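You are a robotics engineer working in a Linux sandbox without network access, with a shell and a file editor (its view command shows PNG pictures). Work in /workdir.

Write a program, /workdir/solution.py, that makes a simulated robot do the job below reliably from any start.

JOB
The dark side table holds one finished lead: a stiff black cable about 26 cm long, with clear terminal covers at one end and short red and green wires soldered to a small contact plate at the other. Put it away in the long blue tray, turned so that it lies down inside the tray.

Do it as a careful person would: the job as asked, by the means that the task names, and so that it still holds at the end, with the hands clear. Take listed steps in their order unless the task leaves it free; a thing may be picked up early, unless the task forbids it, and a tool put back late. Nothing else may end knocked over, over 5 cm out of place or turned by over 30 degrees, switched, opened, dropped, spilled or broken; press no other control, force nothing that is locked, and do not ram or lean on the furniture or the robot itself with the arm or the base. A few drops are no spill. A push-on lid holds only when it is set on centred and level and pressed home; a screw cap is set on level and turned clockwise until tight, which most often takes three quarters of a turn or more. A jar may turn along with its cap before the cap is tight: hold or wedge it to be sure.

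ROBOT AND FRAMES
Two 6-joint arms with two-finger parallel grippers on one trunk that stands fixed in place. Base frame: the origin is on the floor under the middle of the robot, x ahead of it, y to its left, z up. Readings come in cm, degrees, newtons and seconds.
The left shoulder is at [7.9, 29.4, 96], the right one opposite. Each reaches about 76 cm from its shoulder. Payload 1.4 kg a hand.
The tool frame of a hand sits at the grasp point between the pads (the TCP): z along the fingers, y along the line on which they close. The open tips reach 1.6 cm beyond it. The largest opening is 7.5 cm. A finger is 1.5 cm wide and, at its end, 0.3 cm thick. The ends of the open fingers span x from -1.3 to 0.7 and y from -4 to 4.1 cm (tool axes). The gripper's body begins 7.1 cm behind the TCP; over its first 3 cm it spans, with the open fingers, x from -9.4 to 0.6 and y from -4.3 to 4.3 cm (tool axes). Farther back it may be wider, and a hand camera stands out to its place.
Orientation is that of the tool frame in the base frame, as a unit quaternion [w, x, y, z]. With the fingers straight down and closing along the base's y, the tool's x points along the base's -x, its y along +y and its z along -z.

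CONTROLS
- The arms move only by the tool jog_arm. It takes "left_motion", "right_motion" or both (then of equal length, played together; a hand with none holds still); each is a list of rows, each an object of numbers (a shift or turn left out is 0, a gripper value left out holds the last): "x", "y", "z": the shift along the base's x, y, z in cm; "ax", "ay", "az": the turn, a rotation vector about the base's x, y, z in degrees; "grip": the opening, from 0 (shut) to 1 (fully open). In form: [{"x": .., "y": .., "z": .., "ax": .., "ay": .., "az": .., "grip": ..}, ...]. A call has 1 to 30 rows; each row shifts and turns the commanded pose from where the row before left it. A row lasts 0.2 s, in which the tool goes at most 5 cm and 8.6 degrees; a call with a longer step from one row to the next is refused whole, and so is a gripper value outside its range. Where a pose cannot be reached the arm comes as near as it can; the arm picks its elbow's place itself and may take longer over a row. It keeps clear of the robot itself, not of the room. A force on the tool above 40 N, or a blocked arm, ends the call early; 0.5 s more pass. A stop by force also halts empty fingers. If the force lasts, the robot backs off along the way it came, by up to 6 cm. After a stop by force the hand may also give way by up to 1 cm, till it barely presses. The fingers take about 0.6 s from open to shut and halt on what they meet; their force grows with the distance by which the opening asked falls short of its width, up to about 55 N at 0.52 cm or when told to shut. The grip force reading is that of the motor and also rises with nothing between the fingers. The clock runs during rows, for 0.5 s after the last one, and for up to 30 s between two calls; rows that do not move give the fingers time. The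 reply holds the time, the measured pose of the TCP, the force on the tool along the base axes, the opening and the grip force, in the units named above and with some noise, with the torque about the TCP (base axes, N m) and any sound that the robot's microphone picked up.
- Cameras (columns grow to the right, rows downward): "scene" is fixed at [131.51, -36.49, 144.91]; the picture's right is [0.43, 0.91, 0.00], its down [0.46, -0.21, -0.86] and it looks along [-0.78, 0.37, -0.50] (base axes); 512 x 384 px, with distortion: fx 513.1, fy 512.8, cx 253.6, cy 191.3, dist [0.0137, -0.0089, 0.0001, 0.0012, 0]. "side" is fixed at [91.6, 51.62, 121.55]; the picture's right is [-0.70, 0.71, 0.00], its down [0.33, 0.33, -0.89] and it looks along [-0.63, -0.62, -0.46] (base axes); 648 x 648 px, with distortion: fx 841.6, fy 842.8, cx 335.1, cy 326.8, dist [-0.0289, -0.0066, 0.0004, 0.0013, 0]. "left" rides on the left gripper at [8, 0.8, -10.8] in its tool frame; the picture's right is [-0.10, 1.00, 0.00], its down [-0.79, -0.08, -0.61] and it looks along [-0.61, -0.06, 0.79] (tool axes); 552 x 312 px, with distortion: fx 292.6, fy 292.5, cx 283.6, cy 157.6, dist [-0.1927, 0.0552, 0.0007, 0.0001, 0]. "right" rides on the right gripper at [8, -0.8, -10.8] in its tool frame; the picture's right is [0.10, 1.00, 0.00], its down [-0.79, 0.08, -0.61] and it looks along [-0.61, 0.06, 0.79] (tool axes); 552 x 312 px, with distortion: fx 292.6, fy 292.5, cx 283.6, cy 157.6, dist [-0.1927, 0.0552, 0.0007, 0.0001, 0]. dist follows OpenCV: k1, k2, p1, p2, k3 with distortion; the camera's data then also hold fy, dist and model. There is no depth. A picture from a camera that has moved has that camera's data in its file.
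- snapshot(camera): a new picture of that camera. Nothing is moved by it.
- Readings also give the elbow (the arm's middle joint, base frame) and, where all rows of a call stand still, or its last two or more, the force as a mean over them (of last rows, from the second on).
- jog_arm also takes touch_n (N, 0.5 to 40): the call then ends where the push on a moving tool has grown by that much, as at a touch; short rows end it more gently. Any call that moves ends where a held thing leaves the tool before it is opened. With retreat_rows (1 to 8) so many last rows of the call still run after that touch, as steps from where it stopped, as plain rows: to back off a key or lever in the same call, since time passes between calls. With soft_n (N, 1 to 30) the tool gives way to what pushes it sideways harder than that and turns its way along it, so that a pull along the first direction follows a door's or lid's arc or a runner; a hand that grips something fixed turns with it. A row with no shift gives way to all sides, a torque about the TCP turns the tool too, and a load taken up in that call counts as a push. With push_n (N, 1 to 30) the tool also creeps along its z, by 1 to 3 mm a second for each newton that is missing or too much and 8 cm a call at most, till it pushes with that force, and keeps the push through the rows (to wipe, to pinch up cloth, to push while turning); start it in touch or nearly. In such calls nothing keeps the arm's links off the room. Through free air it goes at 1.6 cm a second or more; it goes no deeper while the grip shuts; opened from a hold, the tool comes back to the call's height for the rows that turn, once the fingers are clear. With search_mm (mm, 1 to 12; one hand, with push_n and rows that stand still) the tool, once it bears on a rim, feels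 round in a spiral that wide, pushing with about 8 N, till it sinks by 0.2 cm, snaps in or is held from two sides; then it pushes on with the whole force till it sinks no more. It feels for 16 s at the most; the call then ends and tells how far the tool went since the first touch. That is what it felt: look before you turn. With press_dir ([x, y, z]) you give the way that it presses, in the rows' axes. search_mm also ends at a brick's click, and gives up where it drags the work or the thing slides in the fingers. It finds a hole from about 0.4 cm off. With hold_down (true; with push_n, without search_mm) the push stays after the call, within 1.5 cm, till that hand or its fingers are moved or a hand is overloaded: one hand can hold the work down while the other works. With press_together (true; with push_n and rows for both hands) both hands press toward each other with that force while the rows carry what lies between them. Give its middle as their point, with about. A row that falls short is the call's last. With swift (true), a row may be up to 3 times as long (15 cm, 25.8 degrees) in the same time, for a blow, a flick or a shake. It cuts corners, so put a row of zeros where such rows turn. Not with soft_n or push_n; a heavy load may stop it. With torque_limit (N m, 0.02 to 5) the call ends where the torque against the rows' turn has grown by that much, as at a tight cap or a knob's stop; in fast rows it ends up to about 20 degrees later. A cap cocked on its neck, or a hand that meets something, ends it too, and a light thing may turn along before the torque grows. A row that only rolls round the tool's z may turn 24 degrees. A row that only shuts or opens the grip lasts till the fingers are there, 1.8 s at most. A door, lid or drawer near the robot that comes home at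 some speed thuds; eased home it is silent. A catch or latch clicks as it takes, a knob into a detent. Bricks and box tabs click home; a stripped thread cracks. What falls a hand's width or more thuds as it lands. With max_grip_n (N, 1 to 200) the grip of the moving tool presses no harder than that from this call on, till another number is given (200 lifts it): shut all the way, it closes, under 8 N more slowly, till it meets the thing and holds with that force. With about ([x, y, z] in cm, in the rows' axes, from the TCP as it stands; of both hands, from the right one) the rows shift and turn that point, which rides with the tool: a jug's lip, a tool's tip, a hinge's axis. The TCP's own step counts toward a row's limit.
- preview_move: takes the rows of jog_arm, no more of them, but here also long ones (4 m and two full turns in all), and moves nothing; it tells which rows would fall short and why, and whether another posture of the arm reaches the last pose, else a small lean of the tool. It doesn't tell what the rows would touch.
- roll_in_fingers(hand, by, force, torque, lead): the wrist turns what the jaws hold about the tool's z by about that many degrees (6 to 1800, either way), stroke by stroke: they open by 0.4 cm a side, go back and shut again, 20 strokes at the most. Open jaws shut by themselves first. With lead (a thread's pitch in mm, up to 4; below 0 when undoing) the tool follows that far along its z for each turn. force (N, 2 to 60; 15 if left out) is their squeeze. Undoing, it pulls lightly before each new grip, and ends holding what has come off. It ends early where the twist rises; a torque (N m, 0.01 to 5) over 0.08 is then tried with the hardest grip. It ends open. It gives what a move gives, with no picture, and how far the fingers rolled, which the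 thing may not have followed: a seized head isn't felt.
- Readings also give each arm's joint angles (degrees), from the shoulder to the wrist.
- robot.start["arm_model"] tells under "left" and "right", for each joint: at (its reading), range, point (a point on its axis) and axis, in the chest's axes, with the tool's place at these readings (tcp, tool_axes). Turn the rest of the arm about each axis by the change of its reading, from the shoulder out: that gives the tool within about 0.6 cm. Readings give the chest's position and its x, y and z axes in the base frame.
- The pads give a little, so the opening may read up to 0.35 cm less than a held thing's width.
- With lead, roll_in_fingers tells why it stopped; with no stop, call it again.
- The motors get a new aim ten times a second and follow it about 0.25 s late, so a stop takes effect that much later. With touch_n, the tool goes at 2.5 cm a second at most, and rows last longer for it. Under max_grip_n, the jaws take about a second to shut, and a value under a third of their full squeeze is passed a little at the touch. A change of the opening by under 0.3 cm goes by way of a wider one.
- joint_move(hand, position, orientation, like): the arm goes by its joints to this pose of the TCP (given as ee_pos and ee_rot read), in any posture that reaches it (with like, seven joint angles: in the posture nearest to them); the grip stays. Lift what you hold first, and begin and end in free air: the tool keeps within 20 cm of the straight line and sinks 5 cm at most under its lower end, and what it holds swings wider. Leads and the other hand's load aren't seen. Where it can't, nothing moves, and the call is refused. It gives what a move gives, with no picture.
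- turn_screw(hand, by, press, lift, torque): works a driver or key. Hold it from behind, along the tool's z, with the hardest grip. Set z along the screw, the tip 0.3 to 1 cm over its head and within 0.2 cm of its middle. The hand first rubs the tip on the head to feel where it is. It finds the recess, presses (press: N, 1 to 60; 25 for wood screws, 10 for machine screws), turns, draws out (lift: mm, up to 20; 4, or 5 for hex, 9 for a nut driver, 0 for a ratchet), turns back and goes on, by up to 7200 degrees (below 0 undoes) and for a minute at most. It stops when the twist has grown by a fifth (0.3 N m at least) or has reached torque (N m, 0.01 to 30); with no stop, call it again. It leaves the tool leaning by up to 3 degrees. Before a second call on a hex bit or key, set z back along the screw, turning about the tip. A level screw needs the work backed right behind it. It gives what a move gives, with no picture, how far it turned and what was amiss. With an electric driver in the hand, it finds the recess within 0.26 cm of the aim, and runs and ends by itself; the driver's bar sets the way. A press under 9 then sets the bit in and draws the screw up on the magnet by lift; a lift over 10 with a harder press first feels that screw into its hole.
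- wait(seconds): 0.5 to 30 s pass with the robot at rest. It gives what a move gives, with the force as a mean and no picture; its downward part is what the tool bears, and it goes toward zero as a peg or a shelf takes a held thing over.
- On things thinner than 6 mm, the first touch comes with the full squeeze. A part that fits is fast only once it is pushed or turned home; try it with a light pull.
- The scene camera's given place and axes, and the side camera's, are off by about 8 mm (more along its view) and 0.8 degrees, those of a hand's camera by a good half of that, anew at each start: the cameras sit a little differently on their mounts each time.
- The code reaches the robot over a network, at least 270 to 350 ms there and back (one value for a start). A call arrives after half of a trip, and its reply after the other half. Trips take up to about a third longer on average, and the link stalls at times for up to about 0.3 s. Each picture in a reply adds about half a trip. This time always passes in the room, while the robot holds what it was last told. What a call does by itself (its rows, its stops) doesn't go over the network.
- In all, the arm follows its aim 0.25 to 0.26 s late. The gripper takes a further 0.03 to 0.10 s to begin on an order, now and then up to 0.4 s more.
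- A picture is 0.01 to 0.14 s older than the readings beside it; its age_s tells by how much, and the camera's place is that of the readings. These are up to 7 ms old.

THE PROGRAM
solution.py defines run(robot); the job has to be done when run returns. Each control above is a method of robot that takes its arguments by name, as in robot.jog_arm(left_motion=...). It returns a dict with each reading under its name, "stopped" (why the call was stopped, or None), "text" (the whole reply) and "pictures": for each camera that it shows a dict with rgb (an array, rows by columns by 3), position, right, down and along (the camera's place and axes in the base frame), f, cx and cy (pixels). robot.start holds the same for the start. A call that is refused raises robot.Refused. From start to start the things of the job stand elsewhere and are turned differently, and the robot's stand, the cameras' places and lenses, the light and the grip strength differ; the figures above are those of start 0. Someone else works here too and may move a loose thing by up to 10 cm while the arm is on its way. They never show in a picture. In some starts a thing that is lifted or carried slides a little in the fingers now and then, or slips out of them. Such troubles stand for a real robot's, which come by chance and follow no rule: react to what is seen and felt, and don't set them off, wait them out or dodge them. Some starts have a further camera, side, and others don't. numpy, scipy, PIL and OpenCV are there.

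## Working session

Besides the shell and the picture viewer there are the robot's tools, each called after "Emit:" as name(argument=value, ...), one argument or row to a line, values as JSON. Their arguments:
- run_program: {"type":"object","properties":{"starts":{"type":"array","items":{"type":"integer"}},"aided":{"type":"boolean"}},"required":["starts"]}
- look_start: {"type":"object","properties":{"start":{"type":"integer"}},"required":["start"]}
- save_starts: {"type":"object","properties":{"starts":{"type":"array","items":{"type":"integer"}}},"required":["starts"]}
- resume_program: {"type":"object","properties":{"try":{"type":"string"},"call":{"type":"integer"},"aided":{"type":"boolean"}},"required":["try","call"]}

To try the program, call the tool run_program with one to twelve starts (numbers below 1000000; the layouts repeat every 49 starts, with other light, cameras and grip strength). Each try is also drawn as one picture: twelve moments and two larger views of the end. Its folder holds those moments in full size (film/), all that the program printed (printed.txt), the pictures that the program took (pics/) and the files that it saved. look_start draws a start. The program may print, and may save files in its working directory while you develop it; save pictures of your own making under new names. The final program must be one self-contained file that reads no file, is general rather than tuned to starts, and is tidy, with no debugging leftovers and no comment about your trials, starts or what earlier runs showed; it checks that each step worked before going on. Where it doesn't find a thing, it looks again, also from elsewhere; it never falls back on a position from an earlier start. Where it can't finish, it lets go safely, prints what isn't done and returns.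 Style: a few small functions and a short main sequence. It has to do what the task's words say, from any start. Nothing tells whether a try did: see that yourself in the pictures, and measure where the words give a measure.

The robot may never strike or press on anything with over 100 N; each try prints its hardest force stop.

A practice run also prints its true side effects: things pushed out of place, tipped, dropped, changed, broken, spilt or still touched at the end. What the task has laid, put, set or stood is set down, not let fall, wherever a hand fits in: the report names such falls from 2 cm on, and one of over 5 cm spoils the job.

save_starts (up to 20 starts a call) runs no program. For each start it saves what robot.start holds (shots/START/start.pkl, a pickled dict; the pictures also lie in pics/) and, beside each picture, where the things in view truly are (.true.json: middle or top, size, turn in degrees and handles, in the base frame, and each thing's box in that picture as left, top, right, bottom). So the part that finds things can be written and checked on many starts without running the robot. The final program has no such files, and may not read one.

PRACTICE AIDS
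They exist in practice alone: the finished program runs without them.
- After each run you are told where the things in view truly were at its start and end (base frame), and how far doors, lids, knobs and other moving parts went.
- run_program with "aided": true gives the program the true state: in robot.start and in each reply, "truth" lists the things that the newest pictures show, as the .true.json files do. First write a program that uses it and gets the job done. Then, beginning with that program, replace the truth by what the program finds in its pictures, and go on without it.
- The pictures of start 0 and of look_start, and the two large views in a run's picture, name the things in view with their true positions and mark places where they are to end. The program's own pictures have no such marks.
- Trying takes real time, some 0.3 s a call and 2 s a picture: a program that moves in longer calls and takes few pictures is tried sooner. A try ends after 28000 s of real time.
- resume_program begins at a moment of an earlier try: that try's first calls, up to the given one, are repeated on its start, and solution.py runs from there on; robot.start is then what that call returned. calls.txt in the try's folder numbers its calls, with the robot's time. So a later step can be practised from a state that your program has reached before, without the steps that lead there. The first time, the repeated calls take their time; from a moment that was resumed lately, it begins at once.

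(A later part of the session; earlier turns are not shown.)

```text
truly, at the end (base frame, cm): soldered lead middle [51.2, -12.1, 77.6], turned -153.0 degrees; done tray top [51.6, -12.5, 76.4], turned -149.0 degrees; spare notched contact plate middle [38.4, -41.0, 85.7], turned -135.0 degrees; rubber grommet middle [33.5, -45.9, 85.5], turned -135.0 degrees; top left small parts cabinet drawer middle [46.1, -39.5, 87.0], slid to 0.0 (shut 0.0, open 12.5); top second small parts cabinet drawer middle [41.5, -44.0, 87.0], slid to 0.0 (shut 0.0, open 12.5); spare notched contact plate middle [41.3, -43.8, 85.7], turned -110.0 degrees; rubber grommet middle [36.3, -47.1, 85.5], turned -135.0 degrees; top third small parts cabinet drawer middle [37.0, -48.6, 87.0], slid to 0.0 (shut 0.0, open 12.5); top right small parts cabinet drawer middle [32.4, -53.2, 87.0], slid to 0.0 (shut 0.0, open 12.5); second left small parts cabinet drawer middle [46.1, -39.5, 79.7], slid to 0.0 (shut 0.0, open 12.5); second second small parts cabinet drawer middle [41.5, -44.0, 79.7], slid to 0.0 (shut 0.0, open 12.5); second third small parts cabinet drawer middle [37.0, -48.6, 79.7], slid to 0.0 (shut 0.0, open 12.5); second right small parts cabinet drawer middle [32.4, -53.2, 79.7], slid to 0.0 (shut 0.0, open 12.5); blue finished-work tray middle [51.6, -12.5, 78.0], turned -149.0 degrees; third left small parts cabinet drawer middle [46.1, -39.5, 72.4], slid to 0.0 (shut 0.0, open 12.5)
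truly, parts that move: top left small parts cabinet drawer slides from 0 (shut) to 125 (open) mm: 0 at the start, 0 to 0 on the way, 0 at the end; top second small parts cabinet drawer slides from 0 (shut) to 125 (open) mm: 0 at the start, 0 to 0 on the way, 0 at the end; second left small parts cabinet drawer slides from 0 (shut) to 125 (open) mm: 0 at the start, 0 to 0 on the way, 0 at the end; top third small parts cabinet drawer slides from 0 (shut) to 125 (open) mm: 0 at the start, 0 to 0 on the way, 0 at the end; second second small parts cabinet drawer slides from 0 (shut) to 125 (open) mm: 0 at the start, 0 to 0 on the way, 0 at the end; second third small parts cabinet drawer slides from 0 (shut) to 125 (open) mm: 0 at the start, 0 to 0 on the way, 0 at the end; third left small parts cabinet drawer slides from 0 (shut) to 125 (open) mm: 0 at the start, 0 to 0 on the way, 0 at the end; top right small parts cabinet drawer slides from 0 (shut) to 125 (open) mm: 0 at the start, 0 to 0 on the way, 0 at the end
The lead lies in the tray.

start 263310: the program ran to its end; ended at 120 s after 45 calls; force stops 0; side effects: none; picture: runs/019_start263310/film.png
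truly, at the start (base frame, cm): soldered lead middle [41.3, 5.0, 77.2], turned -147.0 degrees; done tray top [59.0, -8.8, 76.4], turned -135.0 degrees; spare notched contact plate middle [42.0, -37.4, 85.7], turned -135.0 degrees; rubber grommet middle [37.0, -42.4, 85.5], turned -135.0 degrees; top left small parts cabinet drawer middle [49.6, -35.9, 87.0], slid to 0.0 (shut 0.0, open 12.5); top second small parts cabinet drawer middle [45.1, -40.5, 87.0], slid to 0.0 (shut 0.0, open 12.5); spare notched contact plate middle [44.8, -40.3, 85.7], turned -110.0 degrees; rubber grommet middle [39.8, -43.5, 85.5], turned -135.0 degrees; top third small parts cabinet drawer middle [40.5, -45.1, 87.0], slid to 0.0 (shut 0.0, open 12.5); second left small parts cabinet drawer middle [49.6, -35.9, 79.7], slid to 0.0 (shut 0.0, open 12.5); second second small parts cabinet drawer middle [45.1, -40.5, 79.7], slid to 0.0 (shut 0.0, open 12.5); rubber grommet middle [41.0, -46.4, 85.5], turned -135.0 degrees; top right small parts cabinet drawer middle [35.9, -49.6, 87.0], slid to 0.0 (shut 0.0, open 12.5); second third small parts cabinet drawer middle [40.5, -45.1, 79.7], slid to 0.0 (shut 0.0, open 12.5); blue finished-work tray middle [59.0, -8.8, 78.0], turned -135.0 degrees; sponge middle [28.3, -28.3, 63.6]
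truly, at the end (base frame, cm): soldered lead middle [58.6, -7.6, 77.6], turned -142.0 degrees; done tray top [59.4, -8.6, 76.4], turned -135.0 degrees; spare notched contact plate middle [42.0, -37.4, 85.7], turned -135.0 degrees; rubber grommet middle [37.0, -42.4, 85.5], turned -135.0 degrees; rubber grommet middle [39.8, -43.5, 85.5], turned -135.0 degrees; top second small parts cabinet drawer middle [45.1, -40.5, 87.0], slid to 0.0 (shut 0.0, open 12.5); top third small parts cabinet drawer middle [40.5, -45.1, 87.0], slid to 0.0 (shut 0.0, open 12.5); spare notched contact plate middle [44.8, -40.3, 85.7], turned -110.0 degrees; top left small parts cabinet drawer middle [49.6, -35.9, 87.0], slid to 0.0 (shut 0.0, open 12.5); top right small parts cabinet drawer middle [35.9, -49.6, 87.0], slid to 0.0 (shut 0.0, open 12.5); second second small parts cabinet drawer middle [45.1, -40.5, 79.7], slid to 0.0 (shut 0.0, open 12.5); second third small parts cabinet drawer middle [40.5, -45.1, 79.7], slid to 0.0 (shut 0.0, open 12.5); second left small parts cabinet drawer middle [49.6, -35.9, 79.7], slid to 0.0 (shut 0.0, open 12.5); second right small parts cabinet drawer middle [35.9, -49.6, 79.7], slid to 0.0 (shut 0.0, open 12.5); sponge middle [28.3, -28.3, 63.6]; third second small parts cabinet drawer middle [45.1, -40.5, 72.4], slid to 0.0 (shut 0.0, open 12.5)
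truly, parts that move: top left small parts cabinet drawer slides from 0 (shut) to 125 (open) mm: 0 at the start, 0 to 0 on the way, 0 at the end; top second small parts cabinet drawer slides from 0 (shut) to 125 (open) mm: 0 at the start, 0 to 0 on the way, 0 at the end; top third small parts cabinet drawer slides from 0 (shut) to 125 (open) mm: 0 at the start, 0 to 0 on the way, 0 at the end; second left small parts cabinet drawer slides from 0 (shut) to 125 (open) mm: 0 at the start, 0 to 0 on the way, 0 at the end; second second small parts cabinet drawer slides from 0 (shut) to 125 (open) mm: 0 at the start, 0 to 0 on the way, 0 at the end; top right small parts cabinet drawer slides from 0 (shut) to 125 (open) mm: 0 at the start, 0 to 0 on the way, 0 at the end; second third small parts cabinet drawer slides from 0 (shut) to 125 (open) mm: 0 at the start, 0 to 0 on the way, 0 at the end; second right small parts cabinet drawer slides from 0 (shut) to 125 (open) mm: 0 at the start, 0 to 0 on the way, 0 at the end
The lead lies in the tray.

start 945643: the program ran to its end; ended at 117 s after 44 calls; force stops 0; side effects: none; picture: runs/019_start945643/film.png
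truly, at the start (base frame, cm): soldered lead middle [43.9, 0.5, 77.2], turned -153.0 degrees; done tray top [59.0, -8.8, 76.4], turned -135.0 degrees; spare notched contact plate middle [42.0, -37.4, 85.7], turned -135.0 degrees; top left small parts cabinet drawer middle [49.6, -35.9, 87.0], slid to 0.0 (shut 0.0, open 12.5); rubber grommet middle [37.0, -42.4, 85.5], turned -135.0 degrees; top second small parts cabinet drawer middle [45.1, -40.5, 87.0], slid to 0.0 (shut 0.0, open 12.5); spare notched contact plate middle [44.8, -40.2, 85.7], turned -110.0 degrees; rubber grommet middle [39.8, -43.5, 85.5], turned -135.0 degrees; top third small parts cabinet drawer middle [40.5, -45.1, 87.0], slid to 0.0 (shut 0.0, open 12.5); second left small parts cabinet drawer middle [49.6, -35.9, 79.7], slid to 0.0 (shut 0.0, open 12.5); second second small parts cabinet drawer middle [45.1, -40.5, 79.7], slid to 0.0 (shut 0.0, open 12.5); blue finished-work tray middle [59.0, -8.8, 78.0], turned -135.0 degrees; rubber grommet middle [41.0, -46.4, 85.5], turned -135.0 degrees; second third small parts cabinet drawer middle [40.5, -45.1, 79.7], slid to 0.0 (shut 0.0, open 12.5); sponge middle [28.3, -28.3, 63.6]; third left small parts cabinet drawer middle [49.6, -35.9, 72.4], slid to 0.0 (shut 0.0, open 12.5)
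truly, at the end (base frame, cm): soldered lead middle [58.6, -8.4, 77.6], turned -143.0 degrees; done tray top [59.2, -8.7, 76.4], turned -135.0 degrees; spare notched contact plate middle [42.0, -37.4, 85.7], turned -135.0 degrees; rubber grommet middle [37.0, -42.4, 85.5], turned -135.0 degrees; rubber grommet middle [39.8, -43.5, 85.5], turned -135.0 degrees; top second small parts cabinet drawer middle [45.1, -40.5, 87.0], slid to 0.0 (shut 0.0, open 12.5); top third small parts cabinet drawer middle [40.5, -45.1, 87.0], slid to 0.0 (shut 0.0, open 12.5); spare notched contact plate middle [44.8, -40.2, 85.7], turned -110.0 degrees; top left small parts cabinet drawer middle [49.6, -35.9, 87.0], slid to 0.0 (shut 0.0, open 12.5); top right small parts cabinet drawer middle [36.0, -49.6, 87.0], slid to 0.0 (shut 0.0, open 12.5); second second small parts cabinet drawer middle [45.1, -40.5, 79.7], slid to 0.0 (shut 0.0, open 12.5); second third small parts cabinet drawer middle [40.5, -45.1, 79.7], slid to 0.0 (shut 0.0, open 12.5); second left small parts cabinet drawer middle [49.6, -35.9, 79.7], slid to 0.0 (shut 0.0, open 12.5); second right small parts cabinet drawer middle [36.0, -49.6, 79.7], slid to 0.0 (shut 0.0, open 12.5); sponge middle [28.3, -28.3, 63.6]; third second small parts cabinet drawer middle [45.1, -40.5, 72.4], slid to 0.0 (shut 0.0, open 12.5)
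truly, parts that move: top left small parts cabinet drawer slides from 0 (shut) to 125 (open) mm: 0 at the start, 0 to 0 on the way, 0 at the end; top second small parts cabinet drawer slides from 0 (shut) to 125 (open) mm: 0 at the start, 0 to 0 on the way, 0 at the end; top third small parts cabinet drawer slides from 0 (shut) to 125 (open) mm: 0 at the start, 0 to 0 on the way, 0 at the end; second left small parts cabinet drawer slides from 0 (shut) to 125 (open) mm: 0 at the start, 0 to 0 on the way, 0 at the end; second second small parts cabinet drawer slides from 0 (shut) to 125 (open) mm: 0 at the start, 0 to 0 on the way, 0 at the end; second third small parts cabinet drawer slides from 0 (shut) to 125 (open) mm: 0 at the start, 0 to 0 on the way, 0 at the end; third left small parts cabinet drawer slides from 0 (shut) to 125 (open) mm: 0 at the start, 0 to 0 on the way, 0 at the end; second right small parts cabinet drawer slides from 0 (shut) to 125 (open) mm: 0 at the start, 0 to 0 on the way, 0 at the end
The lead lies in the tray.

start 862929: the program ran to its end; ended at 116 s after 44 calls; force stops 0; side effects: none; picture: runs/019_start862929/film.png
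truly, at the start (base frame, cm): soldered lead middle [52.9, 4.6, 77.2], turned 63.0 degrees; done tray top [59.0, -8.8, 76.4], turned -135.0 degrees; spare notched contact plate middle [42.0, -37.4, 85.7], turned -135.0 degrees; top left small parts cabinet drawer middle [49.6, -35.9, 87.0], slid to 0.0 (shut 0.0, open 12.5); top second small parts cabinet drawer middle [45.1, -40.5, 87.0], slid to 0.0 (shut 0.0, open 12.5); spare notched contact plate middle [44.8, -40.2, 85.7], turned -110.0 degrees; second left small parts cabinet drawer middle [49.6, -35.9, 79.7], slid to 0.0 (shut 0.0, open 12.5); blue finished-work tray middle [59.0, -8.8, 78.0], turned -135.0 degrees; top third small parts cabinet drawer middle [40.5, -45.1, 87.0], slid to 0.0 (shut 0.0, open 12.5); second second small parts cabinet drawer middle [45.1, -40.5, 79.7], slid to 0.0 (shut 0.0, open 12.5); sponge middle [28.3, -28.3, 63.6]; spare notched contact plate middle [47.6, -43.1, 85.7], turned -85.0 degrees; second third small parts cabinet drawer middle [40.5, -45.1, 79.7], slid to 0.0 (shut 0.0, open 12.5); third left small parts cabinet drawer middle [49.6, -35.9, 72.4], slid to 0.0 (shut 0.0, open 12.5); top right small parts cabinet drawer middle [36.0, -49.6, 87.0], slid to 0.0 (shut 0.0, open 12.5); third second small parts cabinet drawer middle [45.1, -40.5, 72.4], slid to 0.0 (shut 0.0, open 12.5)
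truly, at the end (base frame, cm): soldered lead middle [59.6, -9.5, 77.6], turned 38.0 degrees; done tray top [59.1, -8.8, 76.4], turned -135.0 degrees; spare notched contact plate middle [42.0, -37.4, 85.7], turned -135.0 degrees; rubber grommet middle [37.0, -42.4, 85.5], turned -135.0 degrees; rubber grommet middle [39.8, -43.5, 85.5], turned -135.0 degrees; top second small parts cabinet drawer middle [45.1, -40.5, 87.0], slid to 0.0 (shut 0.0, open 12.5); top third small parts cabinet drawer middle [40.5, -45.1, 87.0], slid to 0.0 (shut 0.0, open 12.5); spare notched contact plate middle [44.8, -40.2, 85.7], turned -110.0 degrees; top left small parts cabinet drawer middle [49.6, -35.9, 87.0], slid to 0.0 (shut 0.0, open 12.5); top right small parts cabinet drawer middle [36.0, -49.6, 87.0], slid to 0.0 (shut 0.0, open 12.5); second second small parts cabinet drawer middle [45.1, -40.5, 79.7], slid to 0.0 (shut 0.0, open 12.5); second third small parts cabinet drawer middle [40.5, -45.1, 79.7], slid to 0.0 (shut 0.0, open 12.5); second left small parts cabinet drawer middle [49.6, -35.9, 79.7], slid to 0.0 (shut 0.0, open 12.5); second right small parts cabinet drawer middle [36.0, -49.6, 79.7], slid to 0.0 (shut 0.0, open 12.5); sponge middle [28.3, -28.3, 63.6]; third second small parts cabinet drawer middle [45.1, -40.5, 72.4], slid to 0.0 (shut 0.0, open 12.5)
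truly, parts that move: top left small parts cabinet drawer slides from 0 (shut) to 125 (open) mm: 0 at the start, 0 to 0 on the way, 0 at the end; top second small parts cabinet drawer slides from 0 (shut) to 125 (open) mm: 0 at the start, 0 to 0 on the way, 0 at the end; second left small parts cabinet drawer slides from 0 (shut) to 125 (open) mm: 0 at the start, 0 to 0 on the way, 0 at the end; top third small parts cabinet drawer slides from 0 (shut) to 125 (open) mm: 0 at the start, 0 to 0 on the way, 0 at the end; second second small parts cabinet drawer slides from 0 (shut) to 125 (open) mm: 0 at the start, 0 to 0 on the way, 0 at the end; second third small parts cabinet drawer slides from 0 (shut) to 125 (open) mm: 0 at the start, 0 to 0 on the way, 0 at the end; third left small parts cabinet drawer slides from 0 (shut) to 125 (open) mm: 0 at the start, 0 to 0 on the way, 0 at the end; top right small parts cabinet drawer slides from 0 (shut) to 125 (open) mm: 0 at the start, 0 to 0 on the way, 0 at the end
The lead lies in the tray.

start 183712: the program ran to its end; ended at 117 s after 45 calls; force stops 0; side effects: none; picture: runs/019_start183712/film.png
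truly, at the start (base frame, cm): soldered lead middle [42.3, 4.5, 77.2], turned -107.0 degrees; done tray top [59.4, -9.0, 76.4], turned -126.0 degrees; spare notched contact plate middle [45.5, -41.0, 85.7], turned -135.0 degrees; blue finished-work tray middle [59.4, -9.0, 78.0], turned -126.0 degrees; top left small parts cabinet drawer middle [53.2, -39.5, 87.0], slid to 0.0 (shut 0.0, open 12.5); top second small parts cabinet drawer middle [48.6, -44.0, 87.0], slid to 0.0 (shut 0.0, open 12.5); spare notched contact plate middle [48.4, -43.8, 85.7], turned -110.0 degrees; sponge middle [31.8, -31.8, 63.6]; second left small parts cabinet drawer middle [53.2, -39.5, 79.7], slid to 0.0 (shut 0.0, open 12.5); top third small parts cabinet drawer middle [44.1, -48.6, 87.0], slid to 0.0 (shut 0.0, open 12.5); second second small parts cabinet drawer middle [48.6, -44.0, 79.7], slid to 0.0 (shut 0.0, open 12.5); spare notched contact plate middle [51.2, -46.6, 85.7], turned -85.0 degrees; second third small parts cabinet drawer middle [44.1, -48.6, 79.7], slid to 0.0 (shut 0.0, open 12.5); third left small parts cabinet drawer middle [53.2, -39.5, 72.4], slid to 0.0 (shut 0.0, open 12.5); top right small parts cabinet drawer middle [39.5, -53.2, 87.0], slid to 0.0 (shut 0.0, open 12.5); third second small parts cabinet drawer middle [48.6, -44.0, 72.4], slid to 0.0 (shut 0.0, open 12.5)
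truly, at the end (base frame, cm): soldered lead middle [58.7, -8.2, 77.6], turned -131.0 degrees; done tray top [59.3, -9.0, 76.4], turned -126.0 degrees; rubber grommet middle [40.5, -45.9, 85.5], turned -135.0 degrees; rubber grommet middle [43.4, -47.1, 85.5], turned -135.0 degrees; top second small parts cabinet drawer middle [48.6, -44.0, 87.0], slid to 0.0 (shut 0.0, open 12.5); top third small parts cabinet drawer middle [44.1, -48.6, 87.0], slid to 0.0 (shut 0.0, open 12.5); top left small parts cabinet drawer middle [53.2, -39.5, 87.0], slid to 0.0 (shut 0.0, open 12.5); top right small parts cabinet drawer middle [39.5, -53.2, 87.0], slid to 0.0 (shut 0.0, open 12.5); second second small parts cabinet drawer middle [48.6, -44.0, 79.7], slid to 0.0 (shut 0.0, open 12.5); second third small parts cabinet drawer middle [44.1, -48.6, 79.7], slid to 0.0 (shut 0.0, open 12.5); second left small parts cabinet drawer middle [53.2, -39.5, 79.7], slid to 0.0 (shut 0.0, open 12.5); second right small parts cabinet drawer middle [39.5, -53.2, 79.7], slid to 0.0 (shut 0.0, open 12.5); sponge middle [31.8, -31.8, 63.6]; third second small parts cabinet drawer middle [48.6, -44.0, 72.4], slid to 0.0 (shut 0.0, open 12.5); third third small parts cabinet drawer middle [44.1, -48.6, 72.4], slid to 0.0 (shut 0.0, open 12.5); third left small parts cabinet drawer middle [53.2, -39.5, 72.4], slid to 0.0 (shut 0.0, open 12.5)
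truly, parts that move: top left small parts cabinet drawer slides from 0 (shut) to 125 (open) mm: 0 at the start, 0 to 0 on the way, 0 at the end; top second small parts cabinet drawer slides from 0 (shut) to 125 (open) mm: 0 at the start, 0 to 0 on the way, 0 at the end; second left small parts cabinet drawer slides from 0 (shut) to 125 (open) mm: 0 at the start, 0 to 0 on the way, 0 at the end; top third small parts cabinet drawer slides from 0 (shut) to 125 (open) mm: 0 at the start, 0 to 0 on the way, 0 at the end; second second small parts cabinet drawer slides from 0 (shut) to 125 (open) mm: 0 at the start, 0 to 0 on the way, 0 at the end; second third small parts cabinet drawer slides from 0 (shut) to 125 (open) mm: 0 at the start, 0 to 0 on the way, 0 at the end; third left small parts cabinet drawer slides from 0 (shut) to 125 (open) mm: 0 at the start, 0 to 0 on the way, 0 at the end; top right small parts cabinet drawer slides from 0 (shut) to 125 (open) mm: 0 at the start, 0 to 0 on the way, 0 at the end
The lead lies in the tray.

start 500300: the program ran to its end; ended at 122 s after 44 calls; force stops 0; side effects: none; picture: runs/019_start500300/film.png
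truly, at the start (base frame, cm): soldered lead middle [31.3, 5.3, 77.2], turned -144.0 degrees; done tray top [55.5, -12.4, 76.4], turned -135.0 degrees; spare notched contact plate middle [38.4, -41.0, 85.7], turned -135.0 degrees; top left small parts cabinet drawer middle [46.1, -39.5, 87.0], slid to 0.0 (shut 0.0, open 12.5); top second small parts cabinet drawer middle [41.5, -44.0, 87.0], slid to 0.0 (shut 0.0, open 12.5); spare notched contact plate middle [41.3, -43.8, 85.7], turned -110.0 degrees; second left small parts cabinet drawer middle [46.1, -39.5, 79.7], slid to 0.0 (shut 0.0, open 12.5); top third small parts cabinet drawer middle [37.0, -48.6, 87.0], slid to 0.0 (shut 0.0, open 12.5); second second small parts cabinet drawer middle [41.5, -44.0, 79.7], slid to 0.0 (shut 0.0, open 12.5); blue finished-work tray middle [55.5, -12.4, 78.0], turned -135.0 degrees; second third small parts cabinet drawer middle [37.0, -48.6, 79.7], slid to 0.0 (shut 0.0, open 12.5); third left small parts cabinet drawer middle [46.1, -39.5, 72.4], slid to 0.0 (shut 0.0, open 12.5); top right small parts cabinet drawer middle [32.4, -53.2, 87.0], slid to 0.0 (shut 0.0, open 12.5); third second small parts cabinet drawer middle [41.5, -44.0, 72.4], slid to 0.0 (shut 0.0, open 12.5); sponge middle [24.7, -31.8, 63.6]; second right small parts cabinet drawer middle [32.4, -53.2, 79.7], slid to 0.0 (shut 0.0, open 12.5)
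truly, at the end (base frame, cm): soldered lead middle [55.8, -12.3, 77.6], turned -142.0 degrees; done tray top [55.4, -12.4, 76.4], turned -135.0 degrees; spare notched contact plate middle [38.4, -41.0, 85.7], turned -135.0 degrees; rubber grommet middle [33.5, -45.9, 85.5], turned -135.0 degrees; top left small parts cabinet drawer middle [46.1, -39.5, 87.0], slid to 0.0 (shut 0.0, open 12.5); top second small parts cabinet drawer middle [41.5, -44.0, 87.0], slid to 0.0 (shut 0.0, open 12.5); spare notched contact plate middle [41.3, -43.8, 85.7], turned -110.0 degrees; rubber grommet middle [36.3, -47.1, 85.5], turned -135.0 degrees; top third small parts cabinet drawer middle [37.0, -48.6, 87.0], slid to 0.0 (shut 0.0, open 12.5); top right small parts cabinet drawer middle [32.4, -53.2, 87.0], slid to 0.0 (shut 0.0, open 12.5); second left small parts cabinet drawer middle [46.1, -39.5, 79.7], slid to 0.0 (shut 0.0, open 12.5); second second small parts cabinet drawer middle [41.5, -44.0, 79.7], slid to 0.0 (shut 0.0, open 12.5); second third small parts cabinet drawer middle [37.0, -48.6, 79.7], slid to 0.0 (shut 0.0, open 12.5); second right small parts cabinet drawer middle [32.4, -53.2, 79.7], slid to 0.0 (shut 0.0, open 12.5); third left small parts cabinet drawer middle [46.1, -39.5, 72.4], slid to 0.0 (shut 0.0, open 12.5); third second small parts cabinet drawer middle [41.5, -44.0, 72.4], slid to 0.0 (shut 0.0, open 12.5)
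truly, parts that move: top left small parts cabinet drawer slides from 0 (shut) to 125 (open) mm: 0 at the start, 0 to 0 on the way, 0 at the end; top second small parts cabinet drawer slides from 0 (shut) to 125 (open) mm: 0 at the start, 0 to 0 on the way, 0 at the end; second left small parts cabinet drawer slides from 0 (shut) to 125 (open) mm: 0 at the start, 0 to 0 on the way, 0 at the end; top third small parts cabinet drawer slides from 0 (shut) to 125 (open) mm: 0 at the start, 0 to 0 on the way, 0 at the end; second second small parts cabinet drawer slides from 0 (shut) to 125 (open) mm: 0 at the start, 0 to 0 on the way, 0 at the end; second third small parts cabinet drawer slides from 0 (shut) to 125 (open) mm: 0 at the start, 0 to 0 on the way, 0 at the end; third left small parts cabinet drawer slides from 0 (shut) to 125 (open) mm: 0 at the start, 0 to 0 on the way, 0 at the end; top right small parts cabinet drawer slides from 0 (shut) to 125 (open) mm: 0 at the start, 0 to 0 on the way, 0 at the end
The lead lies in the tray.

start 921005: the program ran to its end; ended at 119 s after 44 calls; force stops 0; side effects: none; picture: runs/019_start921005/film.png
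truly, at the start (base frame, cm): soldered lead middle [41.5, -7.5, 77.2], turned 52.0 degrees; done tray top [55.5, -12.4, 76.4], turned -135.0 degrees; spare notched contact plate middle [38.4, -41.0, 85.7], turned -135.0 degrees; top left small parts cabinet drawer middle [46.1, -39.5, 87.0], slid to 0.0 (shut 0.0, open 12.5); top second small parts cabinet drawer middle [41.5, -44.0, 87.0], slid to 0.0 (shut 0.0, open 12.5); rubber grommet middle [33.5, -45.9, 85.5], turned -135.0 degrees; spare notched contact plate middle [41.3, -43.8, 85.7], turned -110.0 degrees; rubber grommet middle [36.3, -47.1, 85.5], turned -135.0 degrees; top third small parts cabinet drawer middle [37.0, -48.6, 87.0], slid to 0.0 (shut 0.0, open 12.5); second left small parts cabinet drawer middle [46.1, -39.5, 79.7], slid to 0.0 (shut 0.0, open 12.5); second second small parts cabinet drawer middle [41.5, -44.0, 79.7], slid to 0.0 (shut 0.0, open 12.5); blue finished-work tray middle [55.5, -12.4, 78.0], turned -135.0 degrees; top right small parts cabinet drawer middle [32.4, -53.2, 87.0], slid to 0.0 (shut 0.0, open 12.5); second third small parts cabinet drawer middle [37.0, -48.6, 79.7], slid to 0.0 (shut 0.0, open 12.5); third left small parts cabinet drawer middle [46.1, -39.5, 72.4], slid to 0.0 (shut 0.0, open 12.5); sponge middle [24.7, -31.8, 63.6]
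truly, at the end (base frame, cm): soldered lead middle [56.6, -13.7, 77.6], turned 41.0 degrees; done tray top [55.5, -12.4, 76.4], turned -135.0 degrees; spare notched contact plate middle [38.4, -41.0, 85.7], turned -135.0 degrees; rubber grommet middle [33.5, -45.9, 85.5], turned -135.0 degrees; top second small parts cabinet drawer middle [41.5, -44.0, 87.0], slid to 0.0 (shut 0.0, open 12.5); top left small parts cabinet drawer middle [46.1, -39.5, 87.0], slid to 0.0 (shut 0.0, open 12.5); rubber grommet middle [36.3, -47.1, 85.5], turned -135.0 degrees; top third small parts cabinet drawer middle [37.0, -48.6, 87.0], slid to 0.0 (shut 0.0, open 12.5); top right small parts cabinet drawer middle [32.4, -53.2, 87.0], slid to 0.0 (shut 0.0, open 12.5); second second small parts cabinet drawer middle [41.5, -44.0, 79.7], slid to 0.0 (shut 0.0, open 12.5); second left small parts cabinet drawer middle [46.1, -39.5, 79.7], slid to 0.0 (shut 0.0, open 12.5); second third small parts cabinet drawer middle [37.0, -48.6, 79.7], slid to 0.0 (shut 0.0, open 12.5); second right small parts cabinet drawer middle [32.4, -53.2, 79.7], slid to 0.0 (shut 0.0, open 12.5); third second small parts cabinet drawer middle [41.5, -44.0, 72.4], slid to 0.0 (shut 0.0, open 12.5); third left small parts cabinet drawer middle [46.1, -39.5, 72.4], slid to 0.0 (shut 0.0, open 12.5); sponge middle [24.7, -31.8, 63.6]
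truly, parts that move: top left small parts cabinet drawer slides from 0 (shut) to 125 (open) mm: 0 at the start, 0 to 0 on the way, 0 at the end; top second small parts cabinet drawer slides from 0 (shut) to 125 (open) mm: 0 at the start, 0 to 0 on the way, 0 at the end; top third small parts cabinet drawer slides from 0 (shut) to 125 (open) mm: 0 at the start, 0 to 0 on the way, 0 at the end; second left small parts cabinet drawer slides from 0 (shut) to 125 (open) mm: 0 at the start, 0 to 0 on the way, 0 at the end; second second small parts cabinet drawer slides from 0 (shut) to 125 (open) mm: 0 at the start, 0 to 0 on the way, 0 at the end; top right small parts cabinet drawer slides from 0 (shut) to 125 (open) mm: 0 at the start, 0 to 0 on the way, 0 at the end; second third small parts cabinet drawer slides from 0 (shut) to 125 (open) mm: 0 at the start, 0 to 0 on the way, 0 at the end; third left small parts cabinet drawer slides from 0 (shut) to 125 (open) mm: 0 at the start, 0 to 0 on the way, 0 at the end
The lead lies in the tray.
```

Emit:
run_program(
  starts=[830424,694192,627467,42709,727334,464846,91001,240736,530966,712647,498374,601258],
)

```text
start 830424: the program ran to its end; ended at 120 s after 45 calls; force stops 0; side effects: none; picture: runs/020_start830424/film.png
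truly, at the start (base frame, cm): soldered lead middle [49.9, 8.6, 77.2], turned -128.0 degrees; done tray top [61.0, -3.3, 76.4], turned -138.0 degrees; spare notched contact plate middle [49.1, -37.4, 85.7], turned -135.0 degrees; blue finished-work tray middle [61.0, -3.3, 78.0], turned -138.0 degrees; sponge middle [35.4, -28.3, 63.6]; top left small parts cabinet drawer middle [56.7, -35.9, 87.0], slid to 0.0 (shut 0.0, open 12.5); top second small parts cabinet drawer middle [52.1, -40.5, 87.0], slid to 0.0 (shut 0.0, open 12.5); spare notched contact plate middle [51.9, -40.3, 85.7], turned -110.0 degrees; rubber grommet middle [46.9, -43.5, 85.5], turned -135.0 degrees; top third small parts cabinet drawer middle [47.6, -45.1, 87.0], slid to 0.0 (shut 0.0, open 12.5); second left small parts cabinet drawer middle [56.7, -35.9, 79.7], slid to 0.0 (shut 0.0, open 12.5); second second small parts cabinet drawer middle [52.1, -40.5, 79.7], slid to 0.0 (shut 0.0, open 12.5); spare notched contact plate middle [54.7, -43.1, 85.7], turned -85.0 degrees; second third small parts cabinet drawer middle [47.6, -45.1, 79.7], slid to 0.0 (shut 0.0, open 12.5); top right small parts cabinet drawer middle [43.0, -49.6, 87.0], slid to 0.0 (shut 0.0, open 12.5); third left small parts cabinet drawer middle [56.7, -35.9, 72.4], slid to 0.0 (shut 0.0, open 12.5)
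truly, at the end (base frame, cm): soldered lead middle [60.2, -3.0, 77.6], turned -144.0 degrees; done tray top [61.2, -3.1, 76.4], turned -138.0 degrees; rubber grommet middle [44.1, -42.4, 85.5], turned -135.0 degrees; rubber grommet middle [46.9, -43.5, 85.5], turned -135.0 degrees; top third small parts cabinet drawer middle [47.6, -45.1, 87.0], slid to 0.0 (shut 0.0, open 12.5); top second small parts cabinet drawer middle [52.1, -40.5, 87.0], slid to 0.0 (shut 0.0, open 12.5); top right small parts cabinet drawer middle [43.0, -49.6, 87.0], slid to 0.0 (shut 0.0, open 12.5); top left small parts cabinet drawer middle [56.7, -35.9, 87.0], slid to 0.0 (shut 0.0, open 12.5); second third small parts cabinet drawer middle [47.6, -45.1, 79.7], slid to 0.0 (shut 0.0, open 12.5); second second small parts cabinet drawer middle [52.1, -40.5, 79.7], slid to 0.0 (shut 0.0, open 12.5); second right small parts cabinet drawer middle [43.0, -49.6, 79.7], slid to 0.0 (shut 0.0, open 12.5); sponge middle [35.4, -28.3, 63.6]; second left small parts cabinet drawer middle [56.7, -35.9, 79.7], slid to 0.0 (shut 0.0, open 12.5); third third small parts cabinet drawer middle [47.6, -45.1, 72.4], slid to 0.0 (shut 0.0, open 12.5); third second small parts cabinet drawer middle [52.1, -40.5, 72.4], slid to 0.0 (shut 0.0, open 12.5); third right small parts cabinet drawer middle [43.0, -49.6, 72.4], slid to 0.0 (shut 0.0, open 12.5)
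truly, parts that move: top left small parts cabinet drawer slides from 0 (shut) to 125 (open) mm: 0 at the start, 0 to 0 on the way, 0 at the end; top second small parts cabinet drawer slides from 0 (shut) to 125 (open) mm: 0 at the start, 0 to 0 on the way, 0 at the end; top third small parts cabinet drawer slides from 0 (shut) to 125 (open) mm: 0 at the start, 0 to 0 on the way, 0 at the end; second left small parts cabinet drawer slides from 0 (shut) to 125 (open) mm: 0 at the start, 0 to 0 on the way, 0 at the end; second second small parts cabinet drawer slides from 0 (shut) to 125 (open) mm: 0 at the start, 0 to 0 on the way, 0 at the end; second third small parts cabinet drawer slides from 0 (shut) to 125 (open) mm: 0 at the start, 0 to 0 on the way, 0 at the end; top right small parts cabinet drawer slides from 0 (shut) to 125 (open) mm: 0 at the start, 0 to 0 on the way, 0 at the end; third left small parts cabinet drawer slides from 0 (shut) to 125 (open) mm: 0 at the start, 0 to 0 on the way, 0 at the end
The lead lies in the tray.

start 694192: the program ran to its end; ended at 118 s after 45 calls; force stops 0; side effects: none; picture: runs/020_start694192/film.png
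truly, at the start (base frame, cm): soldered lead middle [52.3, 8.8, 77.2], turned 16.0 degrees; done tray top [55.7, -5.2, 76.4], turned 46.0 degrees; spare notched contact plate middle [45.5, -33.9, 85.7], turned -135.0 degrees; rubber grommet middle [40.5, -38.9, 85.5], turned -135.0 degrees; top left small parts cabinet drawer middle [53.2, -32.4, 87.0], slid to 0.0 (shut 0.0, open 12.5); top second small parts cabinet drawer middle [48.6, -37.0, 87.0], slid to 0.0 (shut 0.0, open 12.5); spare notched contact plate middle [48.4, -36.7, 85.7], turned -110.0 degrees; rubber grommet middle [43.4, -40.0, 85.5], turned -135.0 degrees; blue finished-work tray middle [55.7, -5.2, 78.0], turned 46.0 degrees; top third small parts cabinet drawer middle [44.1, -41.5, 87.0], slid to 0.0 (shut 0.0, open 12.5); second left small parts cabinet drawer middle [53.2, -32.4, 79.7], slid to 0.0 (shut 0.0, open 12.5); second second small parts cabinet drawer middle [48.6, -37.0, 79.7], slid to 0.0 (shut 0.0, open 12.5); sponge middle [31.8, -24.7, 63.6]; rubber grommet middle [44.5, -42.8, 85.5], turned -135.0 degrees; spare notched contact plate middle [51.2, -39.5, 85.7], turned -85.0 degrees; top right small parts cabinet drawer middle [39.5, -46.1, 87.0], slid to 0.0 (shut 0.0, open 12.5)
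truly, at the end (base frame, cm): soldered lead middle [56.4, -6.3, 77.6], turned 40.0 degrees; done tray top [55.6, -5.3, 76.4], turned 46.0 degrees; rubber grommet middle [40.5, -38.9, 85.5], turned -135.0 degrees; top third small parts cabinet drawer middle [44.1, -41.5, 87.0], slid to 0.0 (shut 0.0, open 12.5); top right small parts cabinet drawer middle [39.5, -46.1, 87.0], slid to 0.0 (shut 0.0, open 12.5); top second small parts cabinet drawer middle [48.6, -37.0, 87.0], slid to 0.0 (shut 0.0, open 12.5); top left small parts cabinet drawer middle [53.2, -32.4, 87.0], slid to 0.0 (shut 0.0, open 12.5); second third small parts cabinet drawer middle [44.1, -41.5, 79.7], slid to 0.0 (shut 0.0, open 12.5); second right small parts cabinet drawer middle [39.5, -46.1, 79.7], slid to 0.0 (shut 0.0, open 12.5); second second small parts cabinet drawer middle [48.6, -37.0, 79.7], slid to 0.0 (shut 0.0, open 12.5); second left small parts cabinet drawer middle [53.2, -32.4, 79.7], slid to 0.0 (shut 0.0, open 12.5); sponge middle [31.8, -24.7, 63.6]; third third small parts cabinet drawer middle [44.1, -41.5, 72.4], slid to 0.0 (shut 0.0, open 12.5); third right small parts cabinet drawer middle [39.5, -46.1, 72.4], slid to 0.0 (shut 0.0, open 12.5); third second small parts cabinet drawer middle [48.6, -37.0, 72.4], slid to 0.0 (shut 0.0, open 12.5); third left small parts cabinet drawer middle [53.2, -32.4, 72.4], slid to 0.0 (shut 0.0, open 12.5)
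truly, parts that move: top left small parts cabinet drawer slides from 0 (shut) to 125 (open) mm: 0 at the start, 0 to 0 on the way, 0 at the end; top second small parts cabinet drawer slides from 0 (shut) to 125 (open) mm: 0 at the start, 0 to 0 on the way, 0 at the end; top third small parts cabinet drawer slides from 0 (shut) to 125 (open) mm: 0 at the start, 0 to 0 on the way, 0 at the end; second left small parts cabinet drawer slides from 0 (shut) to 125 (open) mm: 0 at the start, 0 to 0 on the way, 0 at the end; second second small parts cabinet drawer slides from 0 (shut) to 125 (open) mm: 0 at the start, 0 to 0 on the way, 0 at the end; top right small parts cabinet drawer slides from 0 (shut) to 125 (open) mm: 0 at the start, 0 to 0 on the way, 0 at the end; second third small parts cabinet drawer slides from 0 (shut) to 125 (open) mm: 0 at the start, 0 to 0 on the way, 0 at the end; second right small parts cabinet drawer slides from 0 (shut) to 125 (open) mm: 0 at the start, 0 to 0 on the way, 0 at the end
The lead lies in the tray.

start 627467: the program ran to its end; ended at 123 s after 45 calls; force stops 0; side effects: none; picture: runs/020_start627467/film.png
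truly, at the start (base frame, cm): soldered lead middle [42.8, -2.3, 77.2], turned 77.0 degrees; done tray top [57.4, -21.0, 76.4], turned 43.0 degrees; spare notched contact plate middle [42.0, -44.5, 85.7], turned -135.0 degrees; rubber grommet middle [37.0, -49.5, 85.5], turned -135.0 degrees; top left small parts cabinet drawer middle [49.6, -43.0, 87.0], slid to 0.0 (shut 0.0, open 12.5); top second small parts cabinet drawer middle [45.1, -47.6, 87.0], slid to 0.0 (shut 0.0, open 12.5); spare notched contact plate middle [44.8, -47.3, 85.7], turned -110.0 degrees; rubber grommet middle [39.8, -50.6, 85.5], turned -135.0 degrees; top third small parts cabinet drawer middle [40.5, -52.1, 87.0], slid to 0.0 (shut 0.0, open 12.5); second left small parts cabinet drawer middle [49.6, -43.0, 79.7], slid to 0.0 (shut 0.0, open 12.5); second second small parts cabinet drawer middle [45.1, -47.6, 79.7], slid to 0.0 (shut 0.0, open 12.5); rubber grommet middle [41.0, -53.4, 85.5], turned -135.0 degrees; top right small parts cabinet drawer middle [36.0, -56.7, 87.0], slid to 0.0 (shut 0.0, open 12.5); second third small parts cabinet drawer middle [40.5, -52.1, 79.7], slid to 0.0 (shut 0.0, open 12.5); sponge middle [28.3, -35.4, 63.6]; blue finished-work tray middle [57.4, -21.0, 78.0], turned 43.0 degrees
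truly, at the end (base frame, cm): soldered lead middle [57.1, -21.8, 77.6], turned 38.0 degrees; done tray top [57.3, -21.0, 76.4], turned 43.0 degrees; spare notched contact plate middle [42.0, -44.5, 85.7], turned -135.0 degrees; rubber grommet middle [37.0, -49.5, 85.5], turned -135.0 degrees; top left small parts cabinet drawer middle [49.6, -43.0, 87.0], slid to 0.0 (shut 0.0, open 12.5); top second small parts cabinet drawer middle [45.1, -47.6, 87.0], slid to 0.0 (shut 0.0, open 12.5); spare notched contact plate middle [44.8, -47.3, 85.7], turned -110.0 degrees; rubber grommet middle [39.8, -50.6, 85.5], turned -135.0 degrees; top third small parts cabinet drawer middle [40.5, -52.1, 87.0], slid to 0.0 (shut 0.0, open 12.5); top right small parts cabinet drawer middle [36.0, -56.7, 87.0], slid to 0.0 (shut 0.0, open 12.5); second left small parts cabinet drawer middle [49.6, -43.0, 79.7], slid to 0.0 (shut 0.0, open 12.5); second second small parts cabinet drawer middle [45.1, -47.6, 79.7], slid to 0.0 (shut 0.0, open 12.5); second third small parts cabinet drawer middle [40.5, -52.1, 79.7], slid to 0.0 (shut 0.0, open 12.5); sponge middle [28.3, -35.4, 63.6]; blue finished-work tray middle [57.3, -21.0, 78.0], turned 43.0 degrees; second right small parts cabinet drawer middle [36.0, -56.7, 79.7], slid to 0.0 (shut 0.0, open 12.5)
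truly, parts that move: top left small parts cabinet drawer slides from 0 (shut) to 125 (open) mm: 0 at the start, 0 to 0 on the way, 0 at the end; top second small parts cabinet drawer slides from 0 (shut) to 125 (open) mm: 0 at the start, 0 to 0 on the way, 0 at the end; top third small parts cabinet drawer slides from 0 (shut) to 125 (open) mm: 0 at the start, 0 to 0 on the way, 0 at the end; second left small parts cabinet drawer slides from 0 (shut) to 125 (open) mm: 0 at the start, 0 to 0 on the way, 0 at the end; second second small parts cabinet drawer slides from 0 (shut) to 125 (open) mm: 0 at the start, 0 to 0 on the way, 0 at the end; top right small parts cabinet drawer slides from 0 (shut) to 125 (open) mm: 0 at the start, 0 to 0 on the way, 0 at the end; second third small parts cabinet drawer slides from 0 (shut) to 125 (open) mm: 0 at the start, 0 to 0 on the way, 0 at the end; third left small parts cabinet drawer slides from 0 (shut) to 125 (open) mm: 0 at the start, 0 to 0 on the way, 0 at the end
The lead lies in the tray.

start 42709: the program ran to its end; ended at 123 s after 45 calls; force stops 0; side effects: none; picture: runs/020_start42709/film.png
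truly, at the start (base frame, cm): soldered lead middle [45.3, 0.7, 77.2], turned 115.0 degrees; done tray top [61.1, -15.7, 76.4], turned 51.0 degrees; spare notched contact plate middle [45.5, -41.0, 85.7], turned -135.0 degrees; rubber grommet middle [40.5, -45.9, 85.5], turned -135.0 degrees; top left small parts cabinet drawer middle [53.2, -39.5, 87.0], slid to 0.0 (shut 0.0, open 12.5); top second small parts cabinet drawer middle [48.6, -44.0, 87.0], slid to 0.0 (shut 0.0, open 12.5); spare notched contact plate middle [48.3, -43.8, 85.7], turned -110.0 degrees; rubber grommet middle [43.4, -47.1, 85.5], turned -135.0 degrees; top third small parts cabinet drawer middle [44.0, -48.6, 87.0], slid to 0.0 (shut 0.0, open 12.5); second left small parts cabinet drawer middle [53.2, -39.5, 79.7], slid to 0.0 (shut 0.0, open 12.5); second second small parts cabinet drawer middle [48.6, -44.0, 79.7], slid to 0.0 (shut 0.0, open 12.5); top right small parts cabinet drawer middle [39.5, -53.2, 87.0], slid to 0.0 (shut 0.0, open 12.5); second third small parts cabinet drawer middle [44.0, -48.6, 79.7], slid to 0.0 (shut 0.0, open 12.5); blue finished-work tray middle [61.1, -15.7, 78.0], turned 51.0 degrees; sponge middle [31.8, -31.8, 63.6]; second right small parts cabinet drawer middle [39.5, -53.2, 79.7], slid to 0.0 (shut 0.0, open 12.5)
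truly, at the end (base frame, cm): soldered lead middle [61.3, -15.9, 77.6], turned 46.0 degrees; done tray top [60.5, -15.3, 76.4], turned 50.0 degrees; spare notched contact plate middle [45.5, -41.0, 85.7], turned -135.0 degrees; rubber grommet middle [40.5, -45.9, 85.5], turned -135.0 degrees; rubber grommet middle [43.4, -47.1, 85.5], turned -135.0 degrees; top second small parts cabinet drawer middle [48.6, -44.0, 87.0], slid to 0.0 (shut 0.0, open 12.5); top third small parts cabinet drawer middle [44.0, -48.6, 87.0], slid to 0.0 (shut 0.0, open 12.5); spare notched contact plate middle [48.3, -43.8, 85.7], turned -110.0 degrees; top left small parts cabinet drawer middle [53.2, -39.5, 87.0], slid to 0.0 (shut 0.0, open 12.5); top right small parts cabinet drawer middle [39.5, -53.2, 87.0], slid to 0.0 (shut 0.0, open 12.5); second second small parts cabinet drawer middle [48.6, -44.0, 79.7], slid to 0.0 (shut 0.0, open 12.5); second third small parts cabinet drawer middle [44.0, -48.6, 79.7], slid to 0.0 (shut 0.0, open 12.5); second left small parts cabinet drawer middle [53.2, -39.5, 79.7], slid to 0.0 (shut 0.0, open 12.5); second right small parts cabinet drawer middle [39.5, -53.2, 79.7], slid to 0.0 (shut 0.0, open 12.5); sponge middle [31.8, -31.8, 63.6]; third second small parts cabinet drawer middle [48.6, -44.0, 72.4], slid to 0.0 (shut 0.0, open 12.5)
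truly, parts that move: top left small parts cabinet drawer slides from 0 (shut) to 125 (open) mm: 0 at the start, 0 to 0 on the way, 0 at the end; top second small parts cabinet drawer slides from 0 (shut) to 125 (open) mm: 0 at the start, 0 to 0 on the way, 0 at the end; top third small parts cabinet drawer slides from 0 (shut) to 125 (open) mm: 0 at the start, 0 to 0 on the way, 0 at the end; second left small parts cabinet drawer slides from 0 (shut) to 125 (open) mm: 0 at the start, 0 to 0 on the way, 0 at the end; second second small parts cabinet drawer slides from 0 (shut) to 125 (open) mm: 0 at the start, 0 to 0 on the way, 0 at the end; top right small parts cabinet drawer slides from 0 (shut) to 125 (open) mm: 0 at the start, 0 to 0 on the way, 0 at the end; second third small parts cabinet drawer slides from 0 (shut) to 125 (open) mm: 0 at the start, 0 to 0 on the way, 0 at the end; second right small parts cabinet drawer slides from 0 (shut) to 125 (open) mm: 0 at the start, 0 to 0 on the way, 0 at the end
The lead lies in the tray.

start 727334: the program ran to its end; ended at 123 s after 45 calls; force stops 0; side effects: none; picture: runs/020_start727334/film.png
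truly, at the start (base frame, cm): soldered lead middle [41.4, -0.3, 77.2], turned 3.0 degrees; done tray top [61.2, -17.5, 76.4], turned -138.0 degrees; spare notched contact plate middle [42.0, -44.5, 85.7], turned -135.0 degrees; top left small parts cabinet drawer middle [49.6, -43.0, 87.0], slid to 0.0 (shut 0.0, open 12.5); top second small parts cabinet drawer middle [45.1, -47.6, 87.0], slid to 0.0 (shut 0.0, open 12.5); spare notched contact plate middle [44.8, -47.3, 85.7], turned -110.0 degrees; blue finished-work tray middle [61.2, -17.5, 78.0], turned -138.0 degrees; second left small parts cabinet drawer middle [49.6, -43.0, 79.7], slid to 0.0 (shut 0.0, open 12.5); sponge middle [28.3, -35.4, 63.6]; second second small parts cabinet drawer middle [45.1, -47.6, 79.7], slid to 0.0 (shut 0.0, open 12.5); spare notched contact plate middle [47.6, -50.2, 85.7], turned -85.0 degrees; second third small parts cabinet drawer middle [40.5, -52.1, 79.7], slid to 0.0 (shut 0.0, open 12.5); third left small parts cabinet drawer middle [49.6, -43.0, 72.4], slid to 0.0 (shut 0.0, open 12.5); third second small parts cabinet drawer middle [45.1, -47.6, 72.4], slid to 0.0 (shut 0.0, open 12.5)
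truly, at the end (base frame, cm): soldered lead middle [61.4, -18.9, 77.6], turned 35.0 degrees; done tray top [60.9, -17.3, 76.4], turned -138.0 degrees; spare notched contact plate middle [42.0, -44.5, 85.7], turned -135.0 degrees; rubber grommet middle [37.0, -49.5, 85.5], turned -135.0 degrees; top second small parts cabinet drawer middle [45.1, -47.6, 87.0], slid to 0.0 (shut 0.0, open 12.5); spare notched contact plate middle [44.8, -47.3, 85.7], turned -110.0 degrees; rubber grommet middle [39.8, -50.6, 85.5], turned -135.0 degrees; top third small parts cabinet drawer middle [40.5, -52.1, 87.0], slid to 0.0 (shut 0.0, open 12.5); top right small parts cabinet drawer middle [35.9, -56.7, 87.0], slid to 0.0 (shut 0.0, open 12.5); second left small parts cabinet drawer middle [49.6, -43.0, 79.7], slid to 0.0 (shut 0.0, open 12.5); second second small parts cabinet drawer middle [45.1, -47.6, 79.7], slid to 0.0 (shut 0.0, open 12.5); second third small parts cabinet drawer middle [40.5, -52.1, 79.7], slid to 0.0 (shut 0.0, open 12.5); sponge middle [28.3, -35.4, 63.6]; second right small parts cabinet drawer middle [35.9, -56.7, 79.7], slid to 0.0 (shut 0.0, open 12.5); third left small parts cabinet drawer middle [49.6, -43.0, 72.4], slid to 0.0 (shut 0.0, open 12.5); third second small parts cabinet drawer middle [45.1, -47.6, 72.4], slid to 0.0 (shut 0.0, open 12.5)
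truly, parts that move: top left small parts cabinet drawer slides from 0 (shut) to 125 (open) mm: 0 at the start, 0 to 0 on the way, 0 at the end; top second small parts cabinet drawer slides from 0 (shut) to 125 (open) mm: 0 at the start, 0 to 0 on the way, 0 at the end; second left small parts cabinet drawer slides from 0 (shut) to 125 (open) mm: 0 at the start, 0 to 0 on the way, 0 at the end; second second small parts cabinet drawer slides from 0 (shut) to 125 (open) mm: 0 at the start, 0 to 0 on the way, 0 at the end; second third small parts cabinet drawer slides from 0 (shut) to 125 (open) mm: 0 at the start, 0 to 0 on the way, 0 at the end; third left small parts cabinet drawer slides from 0 (shut) to 125 (open) mm: 0 at the start, 0 to 0 on the way, 0 at the end; third second small parts cabinet drawer slides from 0 (shut) to 125 (open) mm: 0 at the start, 0 to 0 on the way, 0 at the end; third third small parts cabinet drawer slides from 0 (shut) to 125 (open) mm: 0 at the start, 0 to 0 on the way, 0 at the end
The lead lies in the tray.

start 464846: the program ran to its end; ended at 125 s after 45 calls; force stops 0; side effects: none; picture: runs/020_start464846/film.png
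truly, at the start (base frame, cm): soldered lead middle [42.8, 6.4, 77.1], turned 124.0 degrees; done tray top [52.6, -15.1, 76.4], turned -142.0 degrees; spare notched contact plate middle [38.4, -41.0, 85.7], turned -135.0 degrees; top left small parts cabinet drawer middle [46.1, -39.5, 87.0], slid to 0.0 (shut 0.0, open 12.5); top second small parts cabinet drawer middle [41.5, -44.0, 87.0], slid to 0.0 (shut 0.0, open 12.5); spare notched contact plate middle [41.3, -43.8, 85.7], turned -110.0 degrees; blue finished-work tray middle [52.6, -15.1, 78.0], turned -142.0 degrees; second left small parts cabinet drawer middle [46.1, -39.5, 79.7], slid to 0.0 (shut 0.0, open 12.5); second second small parts cabinet drawer middle [41.5, -44.0, 79.7], slid to 0.0 (shut 0.0, open 12.5); top third small parts cabinet drawer middle [37.0, -48.6, 87.0], slid to 0.0 (shut 0.0, open 12.5); second third small parts cabinet drawer middle [37.0, -48.6, 79.7], slid to 0.0 (shut 0.0, open 12.5); third left small parts cabinet drawer middle [46.1, -39.5, 72.4], slid to 0.0 (shut 0.0, open 12.5); top right small parts cabinet drawer middle [32.4, -53.2, 87.0], slid to 0.0 (shut 0.0, open 12.5); third second small parts cabinet drawer middle [41.5, -44.0, 72.4], slid to 0.0 (shut 0.0, open 12.5); sponge middle [24.7, -31.8, 63.6]; third third small parts cabinet drawer middle [37.0, -48.6, 72.4], slid to 0.0 (shut 0.0, open 12.5)
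truly, at the end (base frame, cm): soldered lead middle [51.7, -13.9, 77.6], turned -145.0 degrees; done tray top [52.6, -15.2, 76.4], turned -142.0 degrees; spare notched contact plate middle [38.4, -41.0, 85.7], turned -135.0 degrees; rubber grommet middle [33.5, -45.9, 85.5], turned -135.0 degrees; top left small parts cabinet drawer middle [46.1, -39.5, 87.0], slid to 0.0 (shut 0.0, open 12.5); top second small parts cabinet drawer middle [41.5, -44.0, 87.0], slid to 0.0 (shut 0.0, open 12.5); spare notched contact plate middle [41.3, -43.8, 85.7], turned -110.0 degrees; rubber grommet middle [36.3, -47.1, 85.5], turned -135.0 degrees; top third small parts cabinet drawer middle [37.0, -48.6, 87.0], slid to 0.0 (shut 0.0, open 12.5); top right small parts cabinet drawer middle [32.4, -53.2, 87.0], slid to 0.0 (shut 0.0, open 12.5); second left small parts cabinet drawer middle [46.1, -39.5, 79.7], slid to 0.0 (shut 0.0, open 12.5); second second small parts cabinet drawer middle [41.5, -44.0, 79.7], slid to 0.0 (shut 0.0, open 12.5); second third small parts cabinet drawer middle [37.0, -48.6, 79.7], slid to 0.0 (shut 0.0, open 12.5); second right small parts cabinet drawer middle [32.4, -53.2, 79.7], slid to 0.0 (shut 0.0, open 12.5); blue finished-work tray middle [52.6, -15.2, 78.0], turned -142.0 degrees; third left small parts cabinet drawer middle [46.1, -39.5, 72.4], slid to 0.0 (shut 0.0, open 12.5)
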